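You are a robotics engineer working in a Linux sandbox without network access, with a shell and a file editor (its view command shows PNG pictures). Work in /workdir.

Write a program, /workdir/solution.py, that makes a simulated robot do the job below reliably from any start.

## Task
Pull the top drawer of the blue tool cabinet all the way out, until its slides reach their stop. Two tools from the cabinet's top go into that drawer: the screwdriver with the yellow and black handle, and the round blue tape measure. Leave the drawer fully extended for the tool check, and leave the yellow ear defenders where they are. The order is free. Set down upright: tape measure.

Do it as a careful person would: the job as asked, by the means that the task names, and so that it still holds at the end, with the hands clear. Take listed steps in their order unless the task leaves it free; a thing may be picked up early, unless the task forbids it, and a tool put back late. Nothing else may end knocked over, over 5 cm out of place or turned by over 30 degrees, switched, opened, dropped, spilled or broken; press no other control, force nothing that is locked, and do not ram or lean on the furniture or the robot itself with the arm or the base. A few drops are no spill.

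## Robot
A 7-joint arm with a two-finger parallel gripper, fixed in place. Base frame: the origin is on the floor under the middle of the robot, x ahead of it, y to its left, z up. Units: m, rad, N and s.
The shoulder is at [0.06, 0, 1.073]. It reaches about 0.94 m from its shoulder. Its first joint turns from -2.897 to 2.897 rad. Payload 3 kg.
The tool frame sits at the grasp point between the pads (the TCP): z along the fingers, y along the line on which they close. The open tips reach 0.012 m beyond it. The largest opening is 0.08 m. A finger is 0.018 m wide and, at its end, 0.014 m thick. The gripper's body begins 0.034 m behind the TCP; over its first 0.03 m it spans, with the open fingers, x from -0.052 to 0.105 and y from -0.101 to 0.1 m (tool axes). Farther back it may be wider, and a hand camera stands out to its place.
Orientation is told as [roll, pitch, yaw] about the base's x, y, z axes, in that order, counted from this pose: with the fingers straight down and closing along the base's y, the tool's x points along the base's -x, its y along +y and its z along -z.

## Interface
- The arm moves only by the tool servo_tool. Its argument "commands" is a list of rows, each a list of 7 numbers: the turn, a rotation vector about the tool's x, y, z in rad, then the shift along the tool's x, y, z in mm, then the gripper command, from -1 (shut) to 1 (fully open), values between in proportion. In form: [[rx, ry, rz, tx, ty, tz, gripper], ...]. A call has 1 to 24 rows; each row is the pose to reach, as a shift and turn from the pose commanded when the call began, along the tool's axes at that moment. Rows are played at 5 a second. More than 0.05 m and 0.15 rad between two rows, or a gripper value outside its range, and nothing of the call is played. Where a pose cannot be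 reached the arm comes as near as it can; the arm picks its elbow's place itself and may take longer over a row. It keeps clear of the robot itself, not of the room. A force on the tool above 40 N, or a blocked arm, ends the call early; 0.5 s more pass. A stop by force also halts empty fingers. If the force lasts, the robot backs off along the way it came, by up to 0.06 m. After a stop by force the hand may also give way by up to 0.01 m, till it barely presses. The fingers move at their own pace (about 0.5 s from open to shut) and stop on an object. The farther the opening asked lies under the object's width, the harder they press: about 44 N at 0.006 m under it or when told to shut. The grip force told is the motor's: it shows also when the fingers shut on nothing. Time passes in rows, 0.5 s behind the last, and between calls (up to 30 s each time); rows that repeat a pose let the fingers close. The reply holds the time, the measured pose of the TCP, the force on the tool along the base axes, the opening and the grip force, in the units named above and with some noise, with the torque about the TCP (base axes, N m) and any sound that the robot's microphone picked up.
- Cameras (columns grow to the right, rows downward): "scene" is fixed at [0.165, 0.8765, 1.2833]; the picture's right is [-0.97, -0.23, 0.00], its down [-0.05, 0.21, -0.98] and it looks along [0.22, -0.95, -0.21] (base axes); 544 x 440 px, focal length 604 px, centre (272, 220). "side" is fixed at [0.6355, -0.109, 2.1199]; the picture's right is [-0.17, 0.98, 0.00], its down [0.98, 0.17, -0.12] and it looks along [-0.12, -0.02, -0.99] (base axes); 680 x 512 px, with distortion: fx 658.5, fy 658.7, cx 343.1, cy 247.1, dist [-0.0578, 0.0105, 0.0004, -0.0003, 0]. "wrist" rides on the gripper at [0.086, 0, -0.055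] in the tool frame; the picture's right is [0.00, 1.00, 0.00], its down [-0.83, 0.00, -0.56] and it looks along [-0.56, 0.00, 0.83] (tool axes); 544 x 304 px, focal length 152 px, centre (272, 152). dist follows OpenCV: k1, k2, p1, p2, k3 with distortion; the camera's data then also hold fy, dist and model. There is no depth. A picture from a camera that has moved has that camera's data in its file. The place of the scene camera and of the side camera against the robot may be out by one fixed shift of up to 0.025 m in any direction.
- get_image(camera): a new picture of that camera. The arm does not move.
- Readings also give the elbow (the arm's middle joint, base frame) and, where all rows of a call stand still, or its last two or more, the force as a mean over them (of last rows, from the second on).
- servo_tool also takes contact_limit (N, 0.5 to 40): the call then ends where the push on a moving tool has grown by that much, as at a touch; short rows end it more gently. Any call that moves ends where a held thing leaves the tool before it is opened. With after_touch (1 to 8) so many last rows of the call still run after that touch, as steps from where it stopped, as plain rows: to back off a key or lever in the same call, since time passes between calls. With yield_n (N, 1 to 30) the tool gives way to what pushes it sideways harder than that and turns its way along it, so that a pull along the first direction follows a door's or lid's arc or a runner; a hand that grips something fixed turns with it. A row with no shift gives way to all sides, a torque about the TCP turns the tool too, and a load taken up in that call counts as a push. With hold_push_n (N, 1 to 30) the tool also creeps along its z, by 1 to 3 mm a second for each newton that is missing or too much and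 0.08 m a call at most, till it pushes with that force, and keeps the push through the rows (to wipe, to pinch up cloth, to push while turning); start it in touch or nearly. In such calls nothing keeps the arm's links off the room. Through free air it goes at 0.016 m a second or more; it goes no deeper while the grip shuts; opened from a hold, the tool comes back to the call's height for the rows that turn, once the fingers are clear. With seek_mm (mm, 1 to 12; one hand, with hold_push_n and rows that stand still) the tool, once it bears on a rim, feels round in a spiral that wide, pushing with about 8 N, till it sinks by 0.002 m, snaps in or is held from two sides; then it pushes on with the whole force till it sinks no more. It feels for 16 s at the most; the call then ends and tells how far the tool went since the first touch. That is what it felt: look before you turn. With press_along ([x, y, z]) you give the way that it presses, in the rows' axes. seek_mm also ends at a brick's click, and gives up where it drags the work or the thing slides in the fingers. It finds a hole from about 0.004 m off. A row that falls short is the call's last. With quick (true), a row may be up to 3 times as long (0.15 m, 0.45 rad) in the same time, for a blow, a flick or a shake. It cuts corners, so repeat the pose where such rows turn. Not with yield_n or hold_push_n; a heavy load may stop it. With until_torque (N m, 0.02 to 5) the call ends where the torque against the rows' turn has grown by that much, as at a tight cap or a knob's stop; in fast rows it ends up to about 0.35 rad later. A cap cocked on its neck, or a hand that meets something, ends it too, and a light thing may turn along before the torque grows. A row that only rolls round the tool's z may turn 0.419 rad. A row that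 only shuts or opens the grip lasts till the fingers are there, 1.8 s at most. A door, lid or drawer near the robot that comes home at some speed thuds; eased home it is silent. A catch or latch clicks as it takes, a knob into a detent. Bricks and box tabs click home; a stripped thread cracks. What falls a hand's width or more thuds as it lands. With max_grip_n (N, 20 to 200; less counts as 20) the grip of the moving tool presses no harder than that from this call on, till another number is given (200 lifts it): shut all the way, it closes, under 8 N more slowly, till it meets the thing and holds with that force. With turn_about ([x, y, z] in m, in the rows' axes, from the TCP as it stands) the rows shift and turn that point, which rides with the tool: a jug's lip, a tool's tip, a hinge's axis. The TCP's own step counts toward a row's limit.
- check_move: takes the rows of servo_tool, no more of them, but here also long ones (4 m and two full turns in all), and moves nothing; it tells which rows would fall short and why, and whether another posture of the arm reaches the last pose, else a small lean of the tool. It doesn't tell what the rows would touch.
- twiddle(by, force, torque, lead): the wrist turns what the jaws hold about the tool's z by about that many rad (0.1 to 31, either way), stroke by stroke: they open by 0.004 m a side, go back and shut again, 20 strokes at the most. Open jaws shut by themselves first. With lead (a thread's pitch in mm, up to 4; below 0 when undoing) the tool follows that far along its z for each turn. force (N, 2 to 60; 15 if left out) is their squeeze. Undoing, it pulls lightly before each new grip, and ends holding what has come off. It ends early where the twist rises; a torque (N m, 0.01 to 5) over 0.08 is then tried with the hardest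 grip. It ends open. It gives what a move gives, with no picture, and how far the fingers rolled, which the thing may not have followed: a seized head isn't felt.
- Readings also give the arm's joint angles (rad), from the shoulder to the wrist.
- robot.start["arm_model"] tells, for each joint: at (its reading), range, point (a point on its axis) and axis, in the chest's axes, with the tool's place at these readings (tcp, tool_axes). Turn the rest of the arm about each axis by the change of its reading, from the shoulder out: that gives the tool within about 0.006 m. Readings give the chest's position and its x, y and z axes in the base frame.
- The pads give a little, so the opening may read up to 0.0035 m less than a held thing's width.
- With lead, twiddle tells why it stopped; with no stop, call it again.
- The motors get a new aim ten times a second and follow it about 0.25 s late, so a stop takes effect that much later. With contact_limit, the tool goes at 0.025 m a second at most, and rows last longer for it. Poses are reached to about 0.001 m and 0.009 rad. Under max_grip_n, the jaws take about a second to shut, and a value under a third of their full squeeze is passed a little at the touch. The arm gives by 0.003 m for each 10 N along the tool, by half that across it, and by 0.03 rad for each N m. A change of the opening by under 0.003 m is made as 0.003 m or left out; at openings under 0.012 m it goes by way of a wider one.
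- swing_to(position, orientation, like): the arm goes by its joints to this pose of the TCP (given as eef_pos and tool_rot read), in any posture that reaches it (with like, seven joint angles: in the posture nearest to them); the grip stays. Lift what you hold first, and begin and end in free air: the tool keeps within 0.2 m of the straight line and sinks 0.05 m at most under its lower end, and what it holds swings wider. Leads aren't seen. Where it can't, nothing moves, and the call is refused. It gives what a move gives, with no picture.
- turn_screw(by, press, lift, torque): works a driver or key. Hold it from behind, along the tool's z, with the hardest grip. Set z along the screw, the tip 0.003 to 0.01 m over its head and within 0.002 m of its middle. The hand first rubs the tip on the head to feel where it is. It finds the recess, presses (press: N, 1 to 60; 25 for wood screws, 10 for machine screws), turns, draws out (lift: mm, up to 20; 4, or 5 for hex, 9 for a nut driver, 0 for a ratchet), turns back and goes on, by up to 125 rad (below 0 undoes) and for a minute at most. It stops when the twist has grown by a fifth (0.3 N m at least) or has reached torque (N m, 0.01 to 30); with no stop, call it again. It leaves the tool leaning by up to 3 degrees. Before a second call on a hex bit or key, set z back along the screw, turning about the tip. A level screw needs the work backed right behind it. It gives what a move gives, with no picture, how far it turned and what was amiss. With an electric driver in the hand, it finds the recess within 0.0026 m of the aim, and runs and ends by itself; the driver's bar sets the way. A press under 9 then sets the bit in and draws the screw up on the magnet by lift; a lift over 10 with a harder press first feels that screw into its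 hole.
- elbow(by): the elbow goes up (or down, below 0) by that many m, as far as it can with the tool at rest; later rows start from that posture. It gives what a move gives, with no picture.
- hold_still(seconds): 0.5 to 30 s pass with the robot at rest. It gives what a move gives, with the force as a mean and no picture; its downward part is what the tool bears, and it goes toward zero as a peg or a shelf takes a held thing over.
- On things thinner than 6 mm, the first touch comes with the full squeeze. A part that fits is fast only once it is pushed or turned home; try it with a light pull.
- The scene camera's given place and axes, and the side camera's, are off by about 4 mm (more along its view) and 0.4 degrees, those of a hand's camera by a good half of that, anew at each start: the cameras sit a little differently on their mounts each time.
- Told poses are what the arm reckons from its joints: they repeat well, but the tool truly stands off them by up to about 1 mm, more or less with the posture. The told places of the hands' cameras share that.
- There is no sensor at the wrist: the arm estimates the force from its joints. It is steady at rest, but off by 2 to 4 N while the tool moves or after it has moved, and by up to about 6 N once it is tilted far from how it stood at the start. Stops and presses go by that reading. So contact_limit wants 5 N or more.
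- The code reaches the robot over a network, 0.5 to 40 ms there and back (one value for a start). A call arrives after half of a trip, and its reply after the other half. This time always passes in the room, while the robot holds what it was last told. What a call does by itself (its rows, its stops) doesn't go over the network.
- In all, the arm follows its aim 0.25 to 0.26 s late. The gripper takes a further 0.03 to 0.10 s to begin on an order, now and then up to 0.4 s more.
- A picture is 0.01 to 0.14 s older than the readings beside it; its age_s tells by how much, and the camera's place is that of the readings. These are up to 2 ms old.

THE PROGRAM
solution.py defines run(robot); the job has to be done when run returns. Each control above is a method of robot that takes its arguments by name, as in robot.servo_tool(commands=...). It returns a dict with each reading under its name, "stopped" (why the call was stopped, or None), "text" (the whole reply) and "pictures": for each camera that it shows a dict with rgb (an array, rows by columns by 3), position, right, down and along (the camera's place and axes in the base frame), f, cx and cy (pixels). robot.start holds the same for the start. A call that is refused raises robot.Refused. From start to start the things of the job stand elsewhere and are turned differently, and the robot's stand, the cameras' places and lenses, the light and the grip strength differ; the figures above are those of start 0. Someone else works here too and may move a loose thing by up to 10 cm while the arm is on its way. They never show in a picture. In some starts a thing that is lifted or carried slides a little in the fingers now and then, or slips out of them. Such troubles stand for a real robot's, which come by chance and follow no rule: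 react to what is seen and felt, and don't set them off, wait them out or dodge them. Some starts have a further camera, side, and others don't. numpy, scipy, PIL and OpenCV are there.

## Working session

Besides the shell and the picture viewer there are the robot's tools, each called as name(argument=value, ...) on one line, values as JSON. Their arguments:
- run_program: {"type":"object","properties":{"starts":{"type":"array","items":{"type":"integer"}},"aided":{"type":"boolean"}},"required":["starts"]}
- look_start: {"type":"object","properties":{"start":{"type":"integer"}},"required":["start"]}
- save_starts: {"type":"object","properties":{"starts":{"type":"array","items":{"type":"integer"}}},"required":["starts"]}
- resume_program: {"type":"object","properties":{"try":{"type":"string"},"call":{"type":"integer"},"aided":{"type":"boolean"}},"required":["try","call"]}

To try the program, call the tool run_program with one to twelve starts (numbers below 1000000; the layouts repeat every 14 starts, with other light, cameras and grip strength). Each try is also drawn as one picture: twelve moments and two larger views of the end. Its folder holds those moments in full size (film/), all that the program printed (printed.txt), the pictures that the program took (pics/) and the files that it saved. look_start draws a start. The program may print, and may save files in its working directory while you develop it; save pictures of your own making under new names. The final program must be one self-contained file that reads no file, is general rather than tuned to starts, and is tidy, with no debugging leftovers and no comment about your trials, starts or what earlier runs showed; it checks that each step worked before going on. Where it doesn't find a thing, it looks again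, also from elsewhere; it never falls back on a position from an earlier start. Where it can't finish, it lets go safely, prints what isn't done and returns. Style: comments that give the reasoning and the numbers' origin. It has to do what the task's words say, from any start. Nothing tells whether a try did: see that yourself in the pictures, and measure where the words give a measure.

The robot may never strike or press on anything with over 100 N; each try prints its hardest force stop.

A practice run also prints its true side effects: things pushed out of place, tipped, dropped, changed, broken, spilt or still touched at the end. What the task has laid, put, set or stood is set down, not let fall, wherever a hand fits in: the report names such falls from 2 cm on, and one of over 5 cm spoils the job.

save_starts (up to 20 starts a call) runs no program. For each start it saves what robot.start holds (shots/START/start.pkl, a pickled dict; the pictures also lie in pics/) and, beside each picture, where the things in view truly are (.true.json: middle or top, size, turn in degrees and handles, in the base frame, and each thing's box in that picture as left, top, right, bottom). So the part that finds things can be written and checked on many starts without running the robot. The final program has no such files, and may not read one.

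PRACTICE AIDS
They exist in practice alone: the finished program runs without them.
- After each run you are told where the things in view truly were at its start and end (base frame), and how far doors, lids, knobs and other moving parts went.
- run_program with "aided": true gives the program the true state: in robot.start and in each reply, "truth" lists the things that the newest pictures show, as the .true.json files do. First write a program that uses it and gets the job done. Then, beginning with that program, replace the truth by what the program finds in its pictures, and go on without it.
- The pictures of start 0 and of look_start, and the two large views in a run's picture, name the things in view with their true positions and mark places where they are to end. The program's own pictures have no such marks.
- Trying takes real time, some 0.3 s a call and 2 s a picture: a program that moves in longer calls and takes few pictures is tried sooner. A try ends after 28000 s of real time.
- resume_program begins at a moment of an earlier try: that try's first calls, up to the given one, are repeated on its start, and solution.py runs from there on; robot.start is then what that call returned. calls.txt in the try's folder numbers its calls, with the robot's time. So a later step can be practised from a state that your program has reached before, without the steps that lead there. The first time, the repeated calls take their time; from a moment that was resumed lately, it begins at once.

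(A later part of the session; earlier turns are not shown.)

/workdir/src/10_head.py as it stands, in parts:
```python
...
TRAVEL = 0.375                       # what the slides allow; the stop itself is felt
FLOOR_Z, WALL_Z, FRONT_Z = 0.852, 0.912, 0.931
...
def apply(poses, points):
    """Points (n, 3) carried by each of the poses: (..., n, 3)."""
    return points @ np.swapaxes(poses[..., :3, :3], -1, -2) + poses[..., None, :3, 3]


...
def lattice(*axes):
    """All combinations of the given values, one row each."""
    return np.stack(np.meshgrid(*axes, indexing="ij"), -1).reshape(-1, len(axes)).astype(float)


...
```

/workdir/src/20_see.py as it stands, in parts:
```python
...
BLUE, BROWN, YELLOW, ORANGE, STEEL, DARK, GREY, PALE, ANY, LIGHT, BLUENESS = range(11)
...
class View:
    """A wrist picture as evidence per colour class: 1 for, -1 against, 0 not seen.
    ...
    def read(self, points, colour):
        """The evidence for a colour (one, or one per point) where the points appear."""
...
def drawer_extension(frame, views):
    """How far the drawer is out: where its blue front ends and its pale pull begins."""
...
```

```bash
cd /workdir && cat src/50_job.py dev/90_debug.py dev/91_lay.py dev/log.sh
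```

```text
# ---------------------------------------------------------------- the job

CONTENTS_HEIGHT = 0.033     # what already lies in the drawer is no higher than a screwdriver's handle
FOUND = 0.2                 # the things match by 0.3 to 0.8, other places by 0.1 at most
ROUNDS = 24                 # three do it if nothing slips and nobody moves anything


class Job:
    """Look, do the next thing that is missing, look again."""

    def __init__(self, robot):
        self.arm = Arm(robot)
        self.linkage = Linkage(robot.start)
        self.planner = Planner(self.arm, self.linkage)
        picture, tool, opening = robot.start["pictures"]["wrist"], self.arm.tool, self.arm.opening
        self.mount = camera_mount(View(picture, tool, opening), opening)
        self.top_views = [View(picture, tool, opening, self.mount)]
        self.frame, self.extension, self.stop_felt = None, 0.0, False
        self.things, self.put_down = {}, set()
        self.contents = np.ones(len(DRAWER_CELLS), bool)

    # ------------------------------------------------------------ getting about

    def scene(self, extension=None, without=(), reserved=()):
        """The cabinet and all that is known to be on it and in it; before it is found, nothing."""
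        if self.frame is None:
            return Scene(pose(10 * X), 0.0)
        points = [apply(place, shape.fine.points) for shape, place in self.things.items() if shape not in without]
        low = np.vstack([apply(self.frame, DRAWER_CELLS[self.contents & self.drawer_is_out()]), *reserved])
        low[:, 2] = FLOOR_Z + CONTENTS_HEIGHT
        return Scene(self.frame, self.extension if extension is None else extension, np.vstack(points + [low]))

    def rise(self):
        aloft = self.planner.aloft(self.arm.tool)
        if gap(self.arm.tool, aloft) > 0.004:
            self.arm.move(aloft)

    def swing_to_first(self, plans):
        """Swing to the start of the first plan that the robot, too, finds it can follow."""
        self.rise()
        for plan in plans[:24]:
            try:
                self.arm.swing(plan.path[0], plan.joints)
                if len(plan.path) == 1 or self.arm.can_follow(plan.path[1:]):
                    return plan
            except Setback:
                self.rise()
        raise NoWay("the arm has no way to get there")

    # ------------------------------------------------------------ looking

    def look(self):
        picture = self.arm.picture()
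        return View(picture, self.arm.tool, self.arm.opening, self.mount)

    def look_at(self, target, height, turns):
        """Pictures of a point from the robot's side of it, each from so much farther round."""
        x, y, _ = self.linkage.shoulder - target
        scene, views = self.scene(), []
        for turn in turns:
            self.swing_to_first(self.planner.viewpoints(scene, target, height, np.arctan2(y, x) + turn))
            views.append(self.look())
        return views

    def look_over(self, floor, turn=0.0):
        # From 0.35 m up the wide lens takes in a whole floor, and two sides show what one hides.
        return self.look_at(apply(self.frame, spots_on(floor, 0.01)).mean(0), 0.35, (turn - 0.6, turn + 0.6))

    def find_cabinet(self):
        """Guess from the first picture, confirm from above; failing that, look all round."""
        views, shoulder = list(self.top_views), self.linkage.shoulder
        for bearing in (None, 0.0, 1.1, -1.1, 2.1, -2.1):
            if bearing is not None:
                spot = shoulder + (0.6 * np.cos(bearing), 0.6 * np.sin(bearing), MAT_Z - shoulder[2])
                views += self.look_at(spot, 0.36, [0])
            frame, seen = fit_cabinet(guess_cabinet(views, shoulder), views)
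            if (seen > 0.2).sum() >= 2:
                self.frame = frame
                self.top_views = self.look_over(TOP)
                self.frame, seen = fit_cabinet(guess_cabinet(self.top_views, shoulder), self.top_views)
                if (seen > 0.5).sum() >= 3:
                    self.find_things({TOP: self.top_views})
                    return
                self.frame, views = None, views + self.top_views
        raise Setback("the blue cabinet is not to be seen")

    def survey(self, turn):
        """Measure the drawer and, once it is out, find the loose things and the room in it."""
        views = {DRAWER: self.look_over(DRAWER, turn)}
        self.extension = np.clip(drawer_extension(self.frame, views[DRAWER]), 0, TRAVEL)
        if self.drawer_is_out():
            views[TOP] = self.look_over(TOP, turn)
            self.top_views = self.top_views[-2:] + views[TOP]
            self.frame = fit_cabinet(self.frame, self.top_views)[0]
            self.contents = drawer_contents(self.frame, self.find_things(views)[DRAWER], self.contents)

    def find_things(self, views):
        """The plainest thing comes first, and each is blanked out for the next. Gives what is left of the views."""
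        self.things = {}
        for shape in (DEFENDERS, SCREWDRIVER, TAPE):
            found = max((search(shape, self.frame, floor, views[floor])
                         for floor in views if floor is TOP or shape is not DEFENDERS),
                        key=lambda sighting: sighting.match)
            if found.match > FOUND:
                self.things[shape] = found.pose
                outline = apply(found.pose, shape.fine.points[shape.fine.colours != DARK])
                views = {floor: [view.without(outline) for view in views[floor]] for floor in views}
        return views

    def drawer_is_out(self):
        # The pictures measure the drawer to about 3 mm.
        return self.stop_felt and self.extension > TRAVEL - 0.006

    def lies_right(self, shape):
        """Whether a thing was last seen in the drawer, the tape measure upright."""
        if shape not in self.things:
            return False
        place = self.things[shape]
        return place[2, 3] < WALL_Z and (shape is not TAPE or place[2, 2] > 0.95)

    # ------------------------------------------------------------ the drawer

    def pull_drawer(self):
        arm, outward, way = self.arm, self.frame[:3, 0], TRAVEL - self.extension
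        scenes = [self.scene(extension) for extension in np.linspace(self.extension, TRAVEL, 4)]
        _, before, grasp, *_ = self.swing_to_first(self.planner.pulls(scenes)).path
        self.stop_felt = False
        arm.set_jaws(PULL_OPENING)
        arm.move(before)
        try:
            if arm.feel(grasp) > 0.008:
                raise Setback("the fingers met something before the pull")
            arm.set_jaws(0)
            if not arm.grips(LIP_HEIGHT):
                raise Setback("the jaws missed the pull")
            gripped_at = arm.tool
            if way > 0.025:
                # One smooth stroke, so that nothing rolls about inside; the hand gives way to the slides.
                arm.travel(shifted(gripped_at, (way - 0.02) * outward), 0.12, yield_n=8)
            if arm.grips(LIP_HEIGHT):
                # 12 N more is well over the drawer's drag and under what even a weak grip holds.
                rest = way - (arm.tool[:3, 3] - gripped_at[:3, 3]) @ outward
                left = arm.feel(shifted(arm.tool, (rest + 0.02) * outward), limit=12, expected=0.021)
                self.stop_felt = 0.002 < left < 0.03 and arm.grips(LIP_HEIGHT)
            self.extension = min(self.extension + (arm.tool[:3, 3] - gripped_at[:3, 3]) @ outward, TRAVEL)
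            if not self.stop_felt:
                raise Setback("the drawer's stop was not felt")
        finally:
            arm.set_jaws(PULL_OPENING)
            arm.move(shifted(arm.tool, 0.04 * outward), 0.1)
        arm.set_jaws(FULL_OPENING)

    # ------------------------------------------------------------ the tools

    def room_for(self, shape, before):
        """What the hand and a tool will need of the drawer once another tool has gone in."""
        plans = self.planner.transfers(self.scene(without=(shape, before)), shape, self.things[shape])
        return [np.vstack([apply(plan.path[-1], hand(plan.grip.opening)[:, :3]),
                           apply(plan.path[-1] @ plan.held, shape.fine.points)]) for plan in plans[:1]]

    def approach(self, shape, reserved):
        """Get the open hand above a thing. Gives the plan, and the grasp as a last look corrects it."""
        for _ in range(3):
            assumed, scene = self.things[shape], self.scene(without=[shape], reserved=reserved)
            plan = self.swing_to_first(self.planner.transfers(scene, shape, assumed))
            self.arm.set_jaws(plan.grip.opening)
            self.arm.move(plan.path[1])
            view = self.look()
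            found = fit(shape, assumed, [view])
            if found.match < FOUND:
                raise Setback(f"the {shape.name} is no longer where it was")
            for other, place in self.things.items():
                if other is not shape and is_gone(other, place, view):
                    raise Setback(f"the {other.name} is no longer where it was")
            self.things[shape] = found.pose
            self.frame = fit_cabinet(self.frame, self.top_views + [view])[0]
            grasp, load = found.pose @ np.linalg.inv(assumed) @ plan.path[2], hand(plan.grip.opening, plan.grip.width)
            room = self.scene(without=[shape]).room(apply(grasp, load[:, :3]), load[:, 3])
            if gap(grasp, plan.path[2]) < 0.02 and room > 0.001:
                return plan, grasp
        raise Setback(f"the {shape.name} does not stay in one place")

    def check_grip(self, shape, plan):
        if not self.arm.grips(plan.grip.width):
            raise Setback(f"the {shape.name} is not between the jaws")

    def set_down(self, place):
        """Lower the held thing until it stands. Tells whether that was about where it should.

        It may have slid by a finger's width, so touch takes over 0.03 m before the place.
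        """
        if self.arm.tool[2, 3] - place[2, 3] > 0.045:
            self.arm.move(shifted(place, 0.03 * Z), 0.12)
        return self.arm.feel(shifted(place, -0.025 * Z), expected=0.028) < 0.045

    def let_go(self, opening):
        """Open the jaws and draw the fingers back; empty jaws open wide only once they are clear."""
        self.arm.set_jaws(0.012 if self.arm.is_empty() else opening)
        self.arm.move(self.arm.tool @ pose(-STANDOFF * Z), 0.1)
        self.arm.set_jaws(FULL_OPENING)

    def stow(self, shape, reserved):
        arm = self.arm
        plan, grasp = self.approach(shape, reserved)
        lifted, over, place = plan.path[3:]
        arm.move(grasp @ pose(-STANDOFF * Z), 0.1)
        way_back = []
        try:
            if arm.feel(grasp) > 0.004:
                raise Setback(f"the fingers met something beside the {shape.name}")
            arm.set_jaws(0)
            self.check_grip(shape, plan)
            self.put_down.discard(shape)
            for waypoint, speed in ((shifted(grasp, lifted[:3, 3] - plan.path[2][:3, 3]), 0.1), (over, 0.18)):
                way_back.append(waypoint)
                arm.move(waypoint, speed)
                self.check_grip(shape, plan)
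            standing = self.set_down(place)
            self.check_grip(shape, plan)
            if not standing:
                raise Setback(f"the {shape.name} met something on its way down")
            self.things[shape] = arm.tool @ plan.held
            self.put_down.add(shape)
        except Setback:
            # What is still in the hand goes back to where it came from.
            if way_back and not arm.is_empty():
                arm.move(shifted(arm.tool, (max(p[2, 3] for p in way_back) - arm.tool[2, 3]) * Z), 0.1)
                arm.move(way_back[0], 0.1)
                self.set_down(grasp)
            raise
        finally:
            self.let_go(plan.grip.opening)

    # ------------------------------------------------------------ all of it

    def undone(self):
        missing = [] if self.drawer_is_out() else ["the drawer is not out at its stop"]
        return missing + [f"the {shape.name} is not {'upright ' * (shape is TAPE)}in the drawer"
                          for shape in (TAPE, SCREWDRIVER) if not self.lies_right(shape)]

    def work(self):
        self.find_cabinet()
        # The tape measure goes first: it is high enough to be in the way of a hand on the screwdriver.
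        tries, turn = {TAPE: 0, SCREWDRIVER: 0}, 0.0
        for round_number in range(ROUNDS):
            try:
                self.survey(turn)
                if not self.drawer_is_out():
                    self.pull_drawer()
                    continue
                # A tool that only fell into its place is taken up and set down properly, if that can be done.
                waiting = [shape for shape in tries if not self.lies_right(shape)
                           or shape not in self.put_down and tries[shape] < 4]
                if not waiting:
                    return
                if any(shape not in self.things for shape in waiting):
                    turn = (-1) ** round_number * (0.5 + 0.05 * round_number)
                waiting = [shape for shape in waiting if shape in self.things]
                if waiting:
                    shape = min(waiting, key=lambda candidate: tries[candidate] // 3)
                    tries[shape] += 1
                    both = shape is TAPE and SCREWDRIVER in waiting
                    self.stow(shape, self.room_for(SCREWDRIVER, TAPE) if both else [])
            except Setback as setback:
                print(f"Setback: {setback}; looking again.")
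        self.survey(0.0)


def run(robot):
    job = Job(robot)
    try:
        job.work()
        job.rise()
    except Setback as setback:
        print(f"Stopped: {setback}.")
    missing = job.undone()
    print("Not done: " + "; ".join(missing) + "." if missing else
          "Done: the drawer is out at its stop, with the screwdriver and the upright tape measure in it.")


# ---- development logging
import pickle, time
np.set_printoptions(precision=3, suppress=True, linewidth=220)
_run, _LOG, _J = run, [], []
def _uv(T):
    d = np.linalg.inv(_J[0].frame if _J[0].frame is not None else np.eye(4)) @ T
    return np.r_[d[:3, 3], np.arctan2(d[1, 0], d[0, 0])].round(4).tolist()
def _wrap(cls, name, after):
    f = getattr(cls, name)
    def g(self, *a, **k):
        r = f(self, *a, **k); after(self, r, *a, **k); return r
    setattr(cls, name, g)
_wrap(Job, '__init__', lambda s, r, *a: (_J.append(s), print('mount', s.mount * 1000)))
def _pic(s, r):
    _LOG.append(dict(truth=_TR[0], picture=r, tool=s.tool, opening=s.opening, mount=_J[0].mount, frame=_J[0].frame, things={k.name: v for k, v in _J[0].things.items()}))
_wrap(Arm, 'picture', _pic)
_N, _TR = [0], [None]
_call0 = Arm._call
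def _call1(self, control, **k):
    _N[0] += 1
    try: r = _call0(self, control, **k)
    except Setback as e: print('  #%d refused' % _N[0], str(e)[:300]); raise
    if r.get('truth'):
        _TR[:] = [r['truth']]
        if self.jaws == 0:
            for t in (r['truth']['things'] if isinstance(r['truth'], dict) else r['truth']):
                if t['name'] in ('tape measure', 'flat screwdriver') and np.linalg.norm(np.array(t['centre']) - self.tool[:3, 3]) < 0.09 and 'pictures' in r and r['pictures']:
                    T = self.tool if 'eef_pos' not in r else pose(r['eef_pos'], Rotation.from_euler("xyz", r["tool_rot"]).as_rotvec()) @ DOWN
                    print('     #%d true in hand' % _N[0], t['name'], apply(np.linalg.inv(T), np.array([t['centre']] + t.get('handles', []))).ravel() * 1000, {k: v for k, v in t.items() if k not in ('name', 'centre', 'handles', 'box', 'size', 'boxes')})
    if r.get('stopped'): print('  #%d stopped: %s | at %s F %s open %s' % (_N[0], str(r['stopped'])[:110], r['eef_pos'], r['force'], r['opening']))
    if r.get('sound') or 'thud' in r['text']: print('  #%d SOUND' % _N[0], r['text'][-200:])
    if 'commands' in k and 'eef_pos' not in r and not r['text'].startswith('every row'): print('  check:', r['text'][:300])
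    return r
Arm._call = _call1
_wrap(Arm, 'swing', lambda s, r, t, j: print('  #%d swing' % _N[0], s.joints, 'off %.2f' % abs(s.joints - j).max()))
_wrap(Arm, 'feel', lambda s, r, t, **k: print('  #%d feel left %.4f' % (_N[0], r), k, s.joints))
_wrap(Arm, 'set_jaws', lambda s, r, o: o == 0 and print('  #%d shut' % _N[0], s.opening))
_wrap(Job, 'find_cabinet', lambda s, r: print('cabinet', s.frame[:2, 3], np.degrees(np.arctan2(s.frame[1, 0], s.frame[0, 0])).round(2)))
_wrap(Job, 'survey', lambda s, r, t: print('#%d survey ext %.4f' % (_N[0], s.extension), s.frame[:2, 3], {k.name: (v[:3, 3].round(3).tolist(), round(float(np.degrees(np.arctan2(v[1, 0], v[0, 0]))))) for k, v in s.things.items()}, 'contents', s.contents.sum(), 'cpu %.0f' % time.process_time()))
def _app(s, r, shape, res):
    p, g = r; rel = np.linalg.inv(s.things[shape]) @ g
    print('  #%d approach' % _N[0], shape.name, s.things[shape][:3, 3], 'corr', difference(p.path[2], g)[0] * 1000, np.degrees(difference(p.path[2], g)[1][2]).round(1), 'dir', rel[:3, 2], 'at', rel[:3, 3] * 1000, 'lift %.2f' % (p.path[3][2, 3] - p.path[2][2, 3]), 'w %.3f cost %.1f tilt %.0f/%.0f' % (p.grip.width, p.cost, np.degrees(np.arccos(-g[2, 2] - 1e-9)), np.degrees(np.arccos(-p.path[-1][2, 2] - 1e-9))), 'from', _uv(s.things[shape]), 'goal', _uv(p.path[-1] @ p.held))
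_wrap(Job, 'approach', _app)
_fit0, _search0, _IN, _S = fit, search, [], []
_wrap(Job, 'find_things', lambda s, r, v: (print('    search', _S), _S.clear()))
def fit(shape, *a, **k):
    r = _fit0(shape, *a, **k)
    if not _IN: print('    fit', shape.name, '%.2f' % r.match)
    return r
def search(shape, *a):
    _IN.append(1); r = _search0(shape, *a); _IN.pop(); _S.append('%s %.2f%s' % (shape.name[:4], r.match, '' if r.pose[2, 2] > 0.5 else ' LYING' if abs(r.pose[2, 1]) > 0.5 else ' ONEND')); return r
def run(robot):
    try: _run(robot)
    finally: pickle.dump(_LOG, open('log.pkl', 'wb'))

# ---- development: lay the tape measure on a face first
_tr0, _goals0, _LAID = Planner.transfers, Planner.goals, []
def _tr1(self, scene, shape, thing):
    if shape is not TAPE or thing[2, 2] < 0.5 or _LAID and _LAID[-1] == 'seen':
        if shape is TAPE: _LAID.append('seen')
        return _tr0(self, scene, shape, thing)
    _LAID.append('asked')
    rng = np.random.default_rng(int(abs(thing[0, 3] + _J[0].mount.sum()) * 1e6))
    for _ in range(12):
        floor, rest, yaw = [TOP, DRAWER][rng.integers(2)], TAPE.rests[rng.integers(1, 3)], rng.random() * 6.28
        def goals(s, sc, sh, fl, rs):
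            p, c = _goals0(s, sc, sh, fl, rs); k = (p[:, 0, 0] * np.cos(yaw) + p[:, 1, 0] * np.sin(yaw) > 0.9) & (c < 12)
            if not k.any(): raise NoWay('x')
            return p[k], 0 * c[k]
        Planner.goals = goals
        try: return self._transfers(scene, TAPE, thing, BY_ENDS, floor, rest)
        except NoWay: pass
        finally: Planner.goals = _goals0
    return []
Planner.transfers = _tr1
#!/bin/bash
# short log of a run: log.sh 011
for d in /workdir/runs/$1_*; do echo "=== $(basename $d)"; grep -v "swing\|    fit\|feel left 0.00[01]\|shut 0.02[34]\|^mount\|^cabinet\|true in hand" $d/printed.txt | sed -e 's/stopped: stopped in row [0-9]*: the force on the tool changed by as much[^|]*/touch /' -e "s/'ear defenders'/ED/; s/'screwdriver'/SD/; s/'tape measure'/TM/" | cut -c1-${2:-230}; done
```

```bash
cd /workdir && grep -n "stopped\|approach\|Setback" runs/011_start9/printed.txt | cut -c1-330 | head -70
```

```text
12:  #20 stopped: stopped in row 7: the force on the tool changed by as much as was asked; the commanded pose now lies on the ro | at [0.1356, 0.4591, 0.9159] F [6.1, -0.8, 3.4] open 0.0238
22:Setback: the ear defenders is no longer where it was; looking again.
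33:Setback: the ear defenders is no longer where it was; looking again.
44:  #84 approach tape measure [0.854 0.098 0.993] corr [3.281 0.786 0.   ] -4.5 dir [ 0.    -0.793 -0.609] at [0.    6.347 4.87 ] lift 0.04 w 0.068 cost 5.3 tilt 53/38 from [-0.3134, 0.3001, 0.9935, -0.3693] goal [-0.19, 0.2592, 0.9765, 0.2618]
47:  #88 stopped: stopped in row 4: the held thing left the tool; the commanded pose is now the measured one | at [0.8518, 0.0922, 1.0415] F [0.4, -1.8, 0.1] open 0.0
48:Setback: the arm did not get where it was sent (stopped in row 4: the held thing left the tool; the commanded pose is now the measured one); looking again.
61:  #119 approach screwdriver [0.682 0.252 0.975] corr [ 0.137 -1.592  0.   ] -1.3 dir [ 0.  0. -1.] at [6. 0. 2.] lift 0.04 w 0.032 cost 3.6 tilt 0/0 from [-0.1411, 0.1469, 0.9755, -1.7979] goal [0.15, -0.1349, 0.8675, -0.2623]
64:  #126 stopped: stopped in row 8: the force on the tool changed by as much as was asked; the commanded pose now lies on the ro | at [0.3852, 0.535, 0.8679] F [-1.7, 0.7, 0.8] open 0.032
74:Setback: the screwdriver is no longer where it was; looking again.
85:Setback: the screwdriver is no longer where it was; looking again.
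96:Setback: the screwdriver is no longer where it was; looking again.
105:Setback: the screwdriver is no longer where it was; looking again.
112:  #222 stopped: stopped in row 11: the force on the tool passed its limit at 65 N (the readings are from after the stop); the  | at [0.4612, 0.3982, 0.9611] F [1.6, -0.9, 4.8] open 0.0598
113:Setback: the arm did not get where it was sent (stopped in row 11: the force on the tool passed its limit at 65 N (the readings are from after the stop); the commanded pose is now the measured one); looking again.
120:  #236 stopped: stopped in row 3: the force on the tool changed by as much as was asked; the commanded pose now lies on the ro | at [0.1362, 0.3978, 0.916] F [2.6, 0.7, 3.2] open 0.0238
130:Setback: the screwdriver is no longer where it was; looking again.
141:Setback: the screwdriver is no longer where it was; looking again.
152:Setback: the screwdriver is no longer where it was; looking again.
163:Setback: the screwdriver is no longer where it was; looking again.
174:Setback: the screwdriver is no longer where it was; looking again.
185:Setback: the screwdriver is no longer where it was; looking again.
196:Setback: the screwdriver is no longer where it was; looking again.
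207:Setback: the screwdriver is no longer where it was; looking again.
216:Setback: the screwdriver is no longer where it was; looking again.
227:Setback: the screwdriver is no longer where it was; looking again.
238:Setback: the screwdriver is no longer where it was; looking again.
247:Setback: the screwdriver is no longer where it was; looking again.
258:Setback: the screwdriver is no longer where it was; looking again.
```

```bash
cd /workdir && sed -n 96,130p runs/011_start9/printed.txt | cut -c1-330; sed -n 215,226p runs/011_start9/calls.txt | cut -c1-300; ls runs/011_start9 runs/011_start9/pics | head -30
```

```text
Setback: the screwdriver is no longer where it was; looking again.
  #192 swing [ 0.187 -0.456  0.674  2.232  0.29   1.285  0.33 ] off 0.02
  #195 swing [ 0.335 -0.346  0.403  2.211  0.147  1.257 -0.902] off 0.01
  #198 swing [ 0.44   0.386  0.309  1.086 -0.112  1.684  0.712] off 0.02
  #201 swing [ 0.124  0.513  0.351  0.894 -0.169  1.761 -0.777] off 0.01
    search ['ear  0.42', 'scre 0.73', 'scre 0.05', 'tape -1.00', 'tape 0.46']
#203 survey ext 0.3745 [0.541 0.399] {'ear defenders': ([0.935, 0.499, 1.001], 17), 'screwdriver': ([0.39, 0.53, 0.867], 167), 'tape measure': ([0.856, 0.094, 0.993], 158)} contents 1799 cpu 112
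  #204 swing [-0.674  0.686  0.803  1.262  0.45   1.077 -1.426] off 0.01
    fit tape measure 0.38
Setback: the screwdriver is no longer where it was; looking again.
  #211 refused the robot refused a call (it found no way there; nothing moved)
  #212 refused the robot refused a call (it found no way there; nothing moved)
  #213 swing [-0.284 -0.258  1.066  2.002  0.237  1.271  0.304] off 0.04
  #216 swing [ 0.002 -0.428  0.686  2.208  0.278  1.281 -1.007] off 0.01
#218 survey ext 0.0015 [0.541 0.399] {'ear defenders': ([0.935, 0.499, 1.001], 17), 'screwdriver': ([0.39, 0.53, 0.867], 167), 'tape measure': ([0.856, 0.094, 0.993], 158)} contents 1799 cpu 114
  #219 swing [ 1.004 -0.227  0.033  2.349 -1.862  1.117  0.621] off 0.05
  #222 stopped: stopped in row 11: the force on the tool passed its limit at 65 N (the readings are from after the stop); the  | at [0.4612, 0.3982, 0.9611] F [1.6, -0.9, 4.8] open 0.0598
Setback: the arm did not get where it was sent (stopped in row 11: the force on the tool passed its limit at 65 N (the readings are from after the stop); the commanded pose is now the measured one); looking again.
  #224 swing [ 1.449 -0.38  -0.417  2.238 -0.164  1.258  0.714] off 0.03
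  #227 swing [ 1.531 -0.412 -0.641  2.211 -0.253  1.272 -0.562] off 0.06
#229 survey ext 0.3745 [0.541 0.399] {'ear defenders': ([0.935, 0.499, 1.001], 17), 'screwdriver': ([0.39, 0.53, 0.867], 167), 'tape measure': ([0.856, 0.094, 0.993], 158)} contents 1799 cpu 116
  #230 swing [ 1.892 -0.255  0.169  2.377 -1.267  1.955  0.6  ] off 0.07
  #234 feel left 0.0005 {} [ 1.815  0.375  0.093  2.44  -1.265  1.703  1.271]
  #235 shut 0.0238
  #236 stopped: stopped in row 3: the force on the tool changed by as much as was asked; the commanded pose now lies on the ro | at [0.1362, 0.3978, 0.916] F [2.6, 0.7, 3.2] open 0.0238
  #236 feel left 0.0203 {'limit': 12, 'expected': 0.021} [ 1.813  0.375  0.096  2.44  -1.265  1.707  1.271]
  #241 swing [ 2.26  -1.021 -0.773  2.436 -0.634  1.571  1.4  ] off 0.10
  #244 swing [ 1.929 -0.599 -0.934  2.19  -0.48   1.361 -0.372] off 0.06
  #247 swing [ 1.11   0.443 -0.67   1.072  0.271  1.71   0.529] off 0.01
  #250 swing [ 0.527  0.518 -0.337  0.883  0.166  1.768 -0.92 ] off 0.02
    search ['ear  0.44', 'scre 0.70', 'scre 0.04', 'tape -1.00', 'tape 0.46']
#252 survey ext 0.3745 [0.541 0.399] {'ear defenders': ([0.934, 0.498, 1.001], 17), 'screwdriver': ([0.39, 0.531, 0.867], 168), 'tape measure': ([0.856, 0.096, 0.993], 163)} contents 1773 cpu 128
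  #253 swing [-0.375  0.627  0.394  1.162  0.565  1.246 -1.496] off 0.01
    fit tape measure 0.43
Setback: the screwdriver is no longer where it was; looking again.
215 402.1 s swing_to
216 403.1 s hold_still
217 403.1 s get_image
218 407.1 s swing_to
219 407.1 s check_move
220 408.0 s servo_tool
221 411.0 s servo_tool
222 413.9 s servo_tool
223 415.0 s servo_tool
224 416.2 s servo_tool
225 417.3 s servo_tool
226 418.6 s servo_tool
runs/011_start9:
calls.txt
film
film.png
log.pkl
pics
printed.txt
solution.py

runs/011_start9/pics:
000_scene.json
000_scene.png
000_side.json
000_side.png
000_wrist.json
000_wrist.png
003_wrist.json
003_wrist.png
007_wrist.json
007_wrist.png
011_wrist.json
011_wrist.png
014_wrist.json
014_wrist.png
034_wrist.json
034_wrist.png
037_wrist.json
037_wrist.png
041_wrist.json
041_wrist.png
```

```bash
cd /workdir && ls runs/011_start9/pics | grep -E "^2[0-3].*png"; cat dev/mont.py; cat dev/c1.py; cat dev/base.py; cat dev/ev.py
```

```text
203_wrist.png
206_wrist.png
210_wrist.png
213_wrist.png
220_wrist.png
224_wrist.png
227_wrist.png
231_wrist.png
234_wrist.png
import sys,cv2,numpy as np
# usage: mont.py cols scale files...
cols=int(sys.argv[1]); s=float(sys.argv[2]); ims=[]
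for f in sys.argv[3:]:
    im=cv2.imread(f); im=cv2.resize(im,None,fx=s,fy=s,interpolation=cv2.INTER_CUBIC if s>1 else cv2.INTER_AREA); im=(255*(im/255.)**0.8).astype(np.uint8)
    cv2.putText(im,f.split('/')[-1][:-4],(4,14),0,0.5,(0,0,255),1); ims.append(im)
H=max(i.shape[0] for i in ims); W=max(i.shape[1] for i in ims)
ims=[cv2.copyMakeBorder(i,0,H-i.shape[0],0,W-i.shape[1],0) for i in ims]
while len(ims)%cols: ims.append(np.zeros_like(ims[0]))
cv2.imwrite('/workdir/pics/z.png',np.vstack([np.hstack(ims[i:i+cols]) for i in range(0,len(ims),cols)]))
from ev import *
out=[]
for r in sys.argv[1:]:
    L=pickle.load(open(f'/workdir/runs/{r}/log.pkl','rb')); F=L[8]['frame']
    ls=L[4:6]; vs=[View(l['picture'],l['tool'],l['opening'],l['mount']) for l in ls]
    C=drawer_contents(F,vs,np.ones(len(DRAWER_CELLS),bool)).reshape(88,-1)
    g=apply(F,lattice(np.arange(4,356)*0.001,np.arange(-296,300)*0.001,[FLOOR_Z+0.008]))
    row=[]
    for l,v in zip(ls,vs):
        px=v.project(g)[0].reshape(352,596,2).astype(np.float32)
        im=cv2.remap((255*(l['picture']['rgb']/255.)**0.7).astype(np.uint8),px[...,0],px[...,1],cv2.INTER_LINEAR)
        row.append(im)
    m=cv2.resize(C.astype(np.uint8),(596,352),interpolation=cv2.INTER_NEAREST); im=row[0].copy(); im[m>0]=im[m>0]*0.5+(0,127,0); row.append(im)
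    out.append(np.hstack(row)[...,::-1])
cv2.imwrite('/workdir/pics/z.png',cv2.resize(np.vstack(out),None,fx=0.8,fy=0.8,interpolation=cv2.INTER_AREA))
import numpy as np, pickle, cv2
from scipy.spatial.transform import Rotation as Rot
R0=np.diag([-1.,1,-1])
def rot_of(s): return Rot.from_euler('xyz',s['tool_rot']).as_matrix()@R0
def rpy_of(R): return Rot.from_matrix(R@R0).as_euler('xyz')
def Rz(a): return Rot.from_rotvec([0,0,a]).as_matrix()
class Arm:
    def __init__(s,robot):
        s.r=robot; s.s=robot.start; s.sync(); s.g=1.0; s.log=[]
    def sync(s):
        s.p=np.array(s.s['eef_pos']); s.R=rot_of(s.s)
    def rows(s,p,R,g,step=0.04,rs=0.13):
        d=s.R.T@(np.array(p)-s.p); w=Rot.from_matrix(s.R.T@R).as_rotvec()
        n=max(1,int(np.ceil(max(np.linalg.norm(d)/step,np.linalg.norm(w)/rs))))
        return [[*(w*k/n),*(d*1000*k/n),g] for k in range(1,n+1)]
    def move(s,p=None,R=None,g=None,step=0.04,rs=0.13,**kw):
        p=s.p if p is None else np.array(p,float); R=s.R if R is None else R; s.g=s.g if g is None else g
        while True:
            rows=s.rows(p,R,s.g,step,rs); part=[[float(x) for x in r] for r in rows[:24]]
            s.s=s.r.servo_tool(commands=part,**kw)
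            l=np.array(part[-1]); s.p=s.p+s.R@l[3:6]/1000; s.R=s.R@Rot.from_rotvec(l[:3]).as_matrix()
            err=np.linalg.norm(s.p-s.s['eef_pos'])
            if err>0.004 and not s.s['stopped']: print('move',np.round(s.p,4),'got',s.s['eef_pos'],'F',s.s['force'],'q',s.s['joint angles'],'stop',s.s['stopped'])
            if s.s['stopped'] or err>0.01:
                s.sync(); return False
            if len(rows)<=24: return True
    def pic(s,cam='wrist',tag=''):
        r=s.r.get_image(camera=cam); p=r['pictures'][cam]; s.log.append((tag,cam,p,{k:v for k,v in r.items() if k not in('pictures',cam)}))
        return p
    def save(s,n='log.pkl'): pickle.dump(s.log,open(n,'wb'))
def truth(s):
    t=s['truth']
    return {x['name']:x for x in (t if isinstance(t,list) else t['things'])}
def tool(zdir,xdir):
    z=np.array(zdir,float); z/=np.linalg.norm(z); x=np.array(xdir,float); x-=z*(x@z); x/=np.linalg.norm(x)
    return np.c_[x,np.cross(z,x),z]
Z=np.array([0,0,1.]); S=np.array([0.06,0,1.073])
def chain(a,poses):
    return [[*map(float,Rot.from_matrix(a.R.T@R).as_rotvec()),*map(float,a.R.T@(p-a.p)*1000),1.0] for p,R in poses]
def look(a,t,h,sw,tag,lean=0.45):
    r=t-S; r[2]=0; r/=np.linalg.norm(r); d=Rz(sw)@r
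    p=t-d*(h*lean-0.086)+Z*(h-0.055); rel=p-S; dz=rel[2]+0.207; rel[2]=0; n=np.linalg.norm(rel)
    m=np.clip(n,0.3,np.sqrt(0.69**2-dz**2)+0.088); p=p+rel/n*(m-n)
    a.move(p,tool(-Z,-d),1); a.pic(tag=tag)
import sys,glob,pickle,time,json
sys.path.insert(0,'/workdir/dev')
import numpy as np
G={}
exec(''.join(open(f).read() for f in sorted(glob.glob('/workdir/src/[1234]*.py'))),G); globals().update(G)
def view_of(c,opening=0.08,cal=True):
    ax=np.array([c['right'],c['down'],c['along']]); y=ax[0]; A=np.array([[0,1,0],[-0.827,0,-0.5623],[-0.5623,0,0.827]])
    R=ax.T@A; U,_,V=np.linalg.svd(R); R=U@V; T=np.eye(4); T[:3,:3]=R; T[:3,3]=c['position']-R@[0.0851,-0.0008,-0.0548]
    v=View(c,T,opening)
    if cal is False: return v
    return View(c,T,opening,camera_mount(v,opening) if cal is True else cal)
def true_frame(D):
    u=np.array(D['axis']);u/=np.linalg.norm(u);h=np.array(D['handles'][0])-u*(0.032+D['now']);h[2]=0
    return pose(h,np.arctan2(u[1],u[0])*Z)
def err(F,T):
    d=np.linalg.inv(T)@F; return np.r_[d[:2,3]*1000,np.degrees(np.arctan2(d[1,0],d[0,0]))].round(1)
def spots_of(F,drawer=False):
    s=lattice(np.arange(-DEPTH+0.02,-0.015,0.01),np.arange(-0.32,0.325,0.01),[MAT_Z])
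    if drawer: s=np.vstack([s,lattice(np.arange(0,0.345,0.01),np.arange(-0.28,0.285,0.01),[FLOOR_Z])])
    return apply(F,s)
```

```bash
cd /workdir && cat > dev/e1.py <<'E'
from ev import *
L=pickle.load(open('/workdir/runs/011_start9/log.pkl','rb'))
# pairs of pictures: print extension per single picture
ims=[]
for i,l in enumerate(L):
    if l['frame'] is None: continue
    v=View(l['picture'],l['tool'],l['opening'],l['mount'])
    print(i,l['tool'][:3,3].round(3),round(drawer_extension(l['frame'],[v]),4), apply(np.linalg.inv(l['frame']),v.origin[None]).round(3))
E
python dev/e1.py | head -60
```

```text
0 [0.574 0.397 1.255] -0.0015 [[ 5.300e-02 -1.000e-03  1.311e+00]]
1 [0.695 0.217 1.255] 0.0125 [[-0.121  0.261  1.311]]
2 [0.314 0.371 1.147] -0.0015 [[0.308 0.061 1.202]]
3 [0.382 0.327 1.147] -0.0005 [[0.159 0.161 1.202]]
4 [0.314 0.372 1.148] 0.3745 [[0.309 0.062 1.203]]
5 [0.381 0.326 1.147] 0.3745 [[0.159 0.161 1.202]]
6 [0.576 0.399 1.255] 0.0035 [[ 0.053 -0.     1.31 ]]
7 [0.696 0.22  1.255] 0.3745 [[-0.122  0.261  1.311]]
8 [0.831 0.016 1.04 ] 0.4055 [[-0.268  0.474  0.992]]
9 [0.395 0.405 1.147] 0.0025 [[0.227 0.028 1.203]]
10 [0.381 0.326 1.147] 0.3745 [[0.16  0.16  1.203]]
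11 [0.576 0.399 1.255] 0.0035 [[0.053 0.    1.311]]
12 [0.697 0.219 1.255] 0.3735 [[-0.122  0.261  1.31 ]]
13 [0.832 0.015 1.04 ] 0.3915 [[-0.271  0.474  0.992]]
14 [0.395 0.406 1.147] 0.0015 [[0.227 0.028 1.203]]
15 [0.381 0.326 1.147] 0.3745 [[0.16  0.161 1.203]]
16 [0.576 0.399 1.256] 0.0035 [[5.300e-02 1.000e-03 1.312e+00]]
17 [0.696 0.219 1.255] 0.3745 [[-0.121  0.261  1.31 ]]
18 [0.829 0.027 1.05 ] 0.3645 [[-0.261  0.466  1.014]]
19 [0.395 0.404 1.146] 0.0025 [[0.227 0.029 1.202]]
20 [0.38  0.326 1.147] 0.3745 [[0.16  0.16  1.203]]
21 [0.576 0.398 1.255] 0.0025 [[5.300e-02 1.000e-03 1.311e+00]]
22 [0.696 0.218 1.255] 0.3735 [[-0.122  0.262  1.311]]
23 [0.636 0.279 1.063] 0.0225 [[-0.076  0.206  1.119]]
24 [0.683 0.26  1.063] 0.0355 [[-0.125  0.226  1.119]]
25 [0.314 0.372 1.147] 0.3745 [[0.308 0.061 1.203]]
26 [0.381 0.327 1.147] 0.3745 [[0.16  0.161 1.203]]
27 [0.576 0.4   1.255] 0.0025 [[0.053 0.    1.311]]
28 [0.696 0.219 1.255] 0.3735 [[-0.122  0.262  1.311]]
29 [0.837 0.034 1.059] 0.3655 [[-0.267  0.463  1.037]]
30 [0.395 0.404 1.147] 0.0025 [[0.227 0.028 1.202]]
31 [0.38  0.326 1.147] 0.3745 [[0.16  0.161 1.202]]
32 [0.576 0.399 1.255] 0.0025 [[5.300e-02 1.000e-03 1.311e+00]]
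33 [0.696 0.219 1.255] 0.3745 [[-0.121  0.262  1.31 ]]
34 [0.831 0.033 1.059] 0.1635 [[-0.252  0.46   1.036]]
35 [0.395 0.405 1.148] 0.0025 [[0.228 0.028 1.203]]
36 [0.381 0.327 1.147] 0.3745 [[0.16  0.16  1.203]]
37 [0.576 0.399 1.255] 0.0035 [[5.300e-02 1.000e-03 1.311e+00]]
38 [0.697 0.219 1.255] 0.3735 [[-0.122  0.262  1.31 ]]
39 [0.827 0.028 1.059] 0.1595 [[-0.246  0.464  1.037]]
40 [0.314 0.371 1.147] 0.3745 [[0.308 0.062 1.203]]
41 [0.381 0.326 1.147] 0.3745 [[0.159 0.161 1.203]]
42 [0.576 0.399 1.255] 0.0035 [[0.053 0.    1.311]]
43 [0.697 0.219 1.255] 0.3745 [[-0.122  0.261  1.311]]
44 [0.826 0.021 1.05 ] 0.3455 [[-0.248  0.47   1.015]]
45 [0.395 0.404 1.147] 0.0025 [[0.227 0.028 1.202]]
46 [0.381 0.326 1.147] 0.3745 [[0.16  0.16  1.203]]
47 [0.314 0.371 1.147] 0.3745 [[0.309 0.062 1.202]]
48 [0.381 0.326 1.147] 0.3745 [[0.161 0.16  1.203]]
49 [0.201 0.324 1.147] 0.3745 [[0.422 0.109 1.203]]
50 [0.381 0.326 1.147] 0.3745 [[0.16  0.16  1.202]]
51 [0.576 0.399 1.255] 0.0035 [[ 5.300e-02 -1.000e-03  1.311e+00]]
52 [0.697 0.219 1.255] 0.3735 [[-0.122  0.261  1.311]]
53 [0.837 0.033 1.059] 0.3665 [[-0.267  0.463  1.037]]
54 [0.395 0.404 1.147] 0.0025 [[0.227 0.029 1.202]]
55 [0.381 0.326 1.147] 0.3745 [[0.16  0.161 1.203]]
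56 [0.576 0.399 1.255] 0.0025 [[0.053 0.    1.311]]
57 [0.696 0.218 1.255] 0.3735 [[-0.122  0.262  1.31 ]]
58 [0.834 0.021 1.05 ] 0.3605 [[-0.266  0.472  1.015]]
59 [0.394 0.404 1.147] 0.0025 [[0.228 0.029 1.203]]
```

```bash
cd /workdir && python dev/mont.py 2 1.4 runs/011_start9/pics/224_wrist.png runs/011_start9/pics/227_wrist.png runs/011_start9/pics/231_wrist.png runs/011_start9/pics/234_wrist.png; ls runs/011_start9/pics | grep -E "png" | tr '\n' ' '
```

```text
000_scene.png 000_side.png 000_wrist.png 003_wrist.png 007_wrist.png 011_wrist.png 014_wrist.png 034_wrist.png 037_wrist.png 041_wrist.png 044_wrist.png 051_wrist.png 058_wrist.png 062_wrist.png 066_wrist.png 069_wrist.png 076_wrist.png 083_wrist.png 087_wrist.png 090_wrist.png 094_wrist.png 101_wrist.png 116_wrist.png 119_wrist.png 123_wrist.png 126_wrist.png 133_wrist.png 141_wrist.png 157_wrist.png 160_wrist.png 163_wrist.png 167_wrist.png 174_wrist.png 180_wrist.png 183_wrist.png 187_wrist.png 190_wrist.png 197_wrist.png 203_wrist.png 206_wrist.png 210_wrist.png 213_wrist.png 220_wrist.png 224_wrist.png 227_wrist.png 231_wrist.png 234_wrist.png 241_wrist.png 247_wrist.png 250_wrist.png 259_wrist.png 262_wrist.png 277_wrist.png 280_wrist.png 283_wrist.png 287_wrist.png 293_wrist.png 300_wrist.png 303_wrist.png 306_wrist.png 309_wrist.png 316_wrist.png 322_wrist.png 325_wrist.png 328_wrist.png 331_wrist.png 338_wrist.png 344_wrist.png 347_wrist.png 350_wrist.png 353_wrist.png 360_wrist.png 366_wrist.png 369_wrist.png 372_wrist.png 375_wrist.png 382_wrist.png 388_wrist.png 391_wrist.png 394_wrist.png 397_wrist.png 404_wrist.png 410_wrist.png 413_wrist.png 416_wrist.png 419_wrist.png 426_wrist.png 432_wrist.png 435_wrist.png 438_wrist.png 441_wrist.png 448_wrist.png 452_wrist.png 455_wrist.png 458_wrist.png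 461_wrist.png 468_wrist.png 474_wrist.png 477_wrist.png 480_wrist.png 483_wrist.png 489_wrist.png 496_wrist.png 499_wrist.png 502_wrist.png 505_wrist.png 511_wrist.png 516_wrist.png 519_wrist.png 522_wrist.png 525_wrist.png 531_wrist.png 537_wrist.png 540_wrist.png 544_wrist.png 547_wrist.png 553_wrist.png 559_wrist.png 562_wrist.png 565_wrist.png 568_wrist.png 
```

View /workdir/pics/z.png

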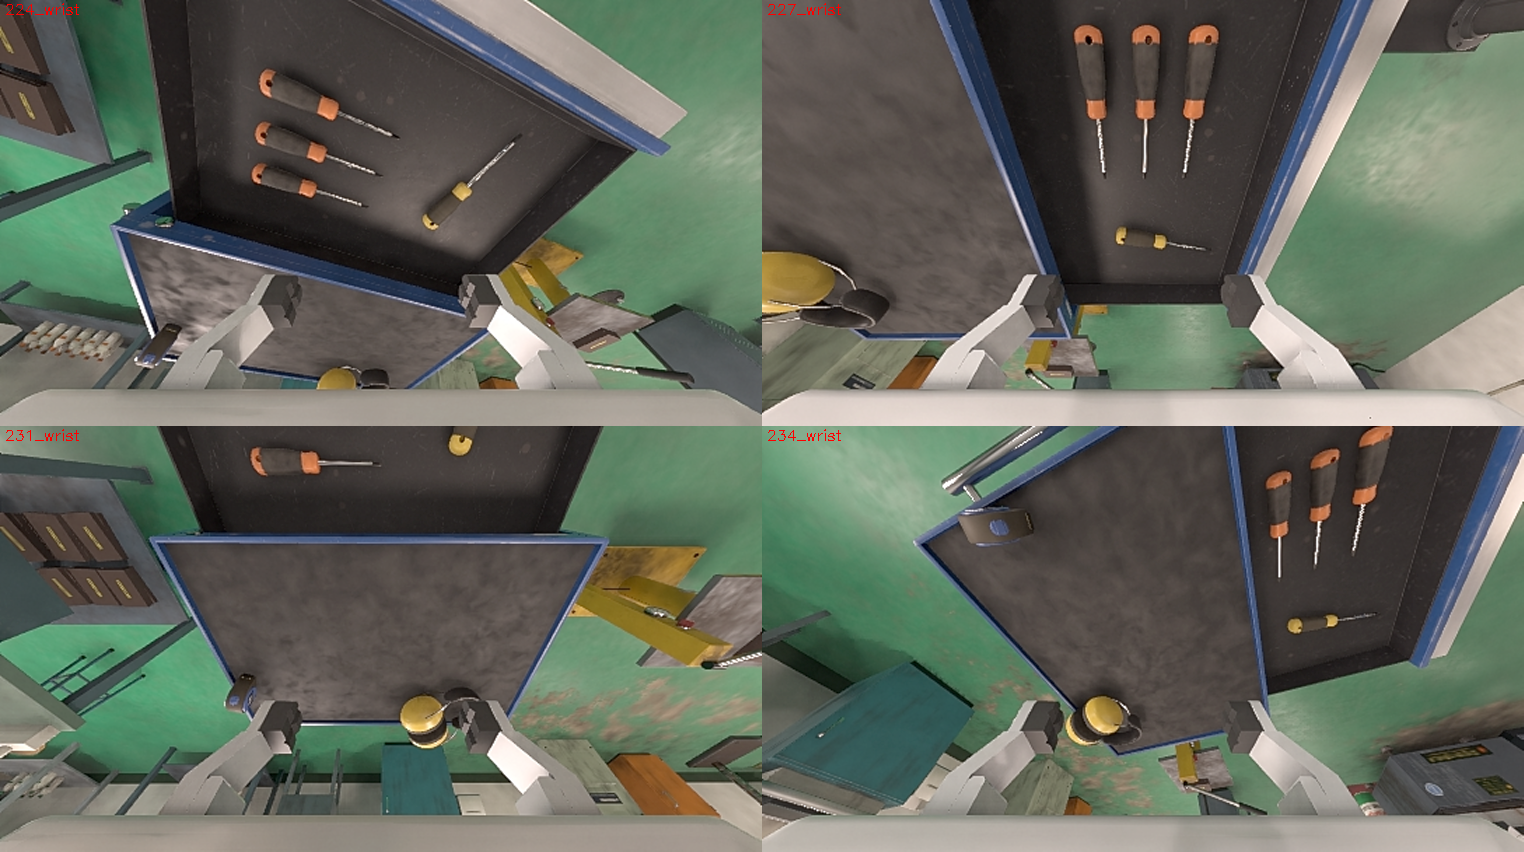

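```bash
cd /workdir && cat > dev/e2.py <<'E'
from ev import *
def edge_profile(frame, views):
    places = np.arange(-0.03, TRAVEL + 0.06, 0.001)
    points = apply(frame, lattice(places, np.linspace(-0.27, 0.27, 28), [FRONT_Z - 0.002]))
    blue, pale = (np.hstack([view.read(points, c).reshape(len(places), -1) for view in views]) for c in (BLUE, PALE))
    shown = (abs(blue) + abs(pale) > 0).sum(1) + 4
    blue, pale = blue.sum(1) / shown, pale.sum(1) / shown
    edge = np.array([[blue[i - 6:i].mean(), blue[i:i + 6].mean(), pale[i + 4:i + 28].mean()] for i in range(10, len(places) - 28)])
    return places[10:-28]-0.0005, edge
for f in sorted(glob.glob('/workdir/runs/0[01][0189]_*/log.pkl')):
    L=pickle.load(open(f,'rb')); out=[]
    for i,l in enumerate(L):
        if l['frame'] is None or 'mount' not in l: continue
        o=apply(np.linalg.inv(l['frame']),np.array([l['picture']['position']]))[0]
        if abs(o[2]-1.202)>0.012 or i<2: continue
        v=View(l['picture'],l['tool'],l['opening'],l['mount'])
        p,e=edge_profile(l['frame'],[v]); s=(e[:,0]-e[:,1])/2+e[:,2]; k=s.argmax()
        s2=np.where(abs(p-p[k])>0.03,s,-9); k2=s2.argmax()
        out.append('%d:%.3f(%.2f %.2f %.2f|%.2f)'%(i,p[k],e[k,0],e[k,1],e[k,2],s2[k2]))
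    print(f.split('/')[-2],' '.join(out[:9]))
E
python dev/e2.py
```

```text
008_start1 
009_start0 
009_start2 
009_start3 
009_start4 
009_start5 
009_start6 
010_start0 2:-0.001(0.31 -0.42 0.19|0.00) 3:0.001(0.41 -0.67 0.28|-0.47) 4:0.368(0.76 0.03 0.00|0.00) 5:0.376(0.74 -0.68 0.83|-0.33) 9:0.370(0.80 0.00 0.00|0.00) 10:0.376(0.74 -0.67 0.83|-0.35) 14:0.369(0.86 0.06 0.00|0.00) 15:0.376(0.71 -0.71 0.83|-0.33)
010_start4 2:0.001(0.48 -0.61 0.03|-0.10) 3:-0.001(0.44 -0.75 0.50|-0.10) 4:0.374(0.70 -0.75 0.78|-0.22) 5:0.373(0.68 -0.66 0.82|0.20) 9:0.374(0.67 -0.77 0.78|-0.23) 10:0.373(0.67 -0.68 0.82|0.18) 14:0.374(0.74 -0.72 0.78|-0.21) 15:0.374(0.60 -0.74 0.82|0.16) 19:0.374(0.74 -0.70 0.78|-0.21)
010_start7 2:-0.000(0.55 -0.57 0.08|-0.15) 3:0.001(0.43 -0.70 0.37|-0.21) 4:0.368(0.77 0.04 0.00|0.00) 5:0.374(0.60 -0.74 0.81|0.08) 9:0.374(0.67 -0.75 0.76|-0.26) 10:0.374(0.65 -0.70 0.82|0.03) 14:0.374(0.66 -0.75 0.76|-0.24) 15:0.374(0.69 -0.67 0.81|0.05) 19:0.374(0.71 -0.73 0.77|-0.27)
010_start8 2:0.001(0.32 -0.59 0.10|-0.07) 3:-0.000(0.58 -0.65 0.40|0.04) 4:0.375(0.70 -0.73 0.77|-0.17) 5:0.374(0.75 -0.62 0.82|0.32) 9:0.375(0.68 -0.74 0.77|-0.20) 10:0.374(0.74 -0.63 0.82|0.24) 14:0.374(0.76 -0.66 0.78|-0.17) 15:0.374(0.70 -0.63 0.81|0.24)
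011_start1 2:-0.002(0.53 -0.48 0.11|-0.09) 3:-0.001(0.45 -0.66 0.39|0.19) 4:0.375(0.65 -0.76 0.76|-0.28) 5:0.375(0.68 -0.69 0.82|0.37) 8:0.374(0.76 -0.64 0.76|-0.26) 9:0.375(0.66 -0.71 0.82|0.33) 13:0.374(0.76 -0.64 0.76|-0.26) 14:0.375(0.65 -0.72 0.81|0.38) 18:0.374(0.74 -0.68 0.76|-0.26)
011_start11 2:0.001(0.39 -0.72 -0.07|-0.45) 3:0.001(0.44 -0.77 0.56|0.17) 4:0.376(0.75 -0.69 0.81|-0.27) 5:0.376(0.71 -0.59 0.85|0.16) 9:0.376(0.71 -0.74 0.81|-0.30) 10:0.376(0.73 -0.58 0.85|0.18) 14:0.377(0.61 -0.72 0.81|-0.28) 15:0.375(0.45 -0.62 0.85|0.30) 18:0.376(0.76 -0.67 0.77|-0.25)
011_start3 2:0.002(0.41 -0.67 0.33|-0.28) 3:0.002(0.50 -0.71 0.09|-0.01) 4:0.375(0.69 -0.71 0.84|-0.33) 5:0.377(0.61 -0.67 0.85|-0.22) 9:0.376(0.73 -0.68 0.83|-0.30) 10:0.377(0.64 -0.65 0.85|-0.22) 15:0.376(0.70 -0.72 0.83|-0.27) 16:0.377(0.65 -0.64 0.85|-0.21) 20:0.376(0.68 -0.74 0.83|-0.31)
011_start9 2:-0.000(0.46 -0.57 0.07|-0.19) 3:-0.000(0.53 -0.67 0.26|-0.20) 4:0.375(0.73 -0.72 0.77|-0.22) 5:0.375(0.67 -0.69 0.82|0.22) 9:0.375(0.52 -0.43 0.35|-0.08) 10:0.375(0.68 -0.66 0.82|0.21) 14:0.375(0.50 -0.45 0.34|-0.09) 15:0.375(0.64 -0.69 0.79|0.23) 19:0.375(0.51 -0.46 0.35|-0.07)
```

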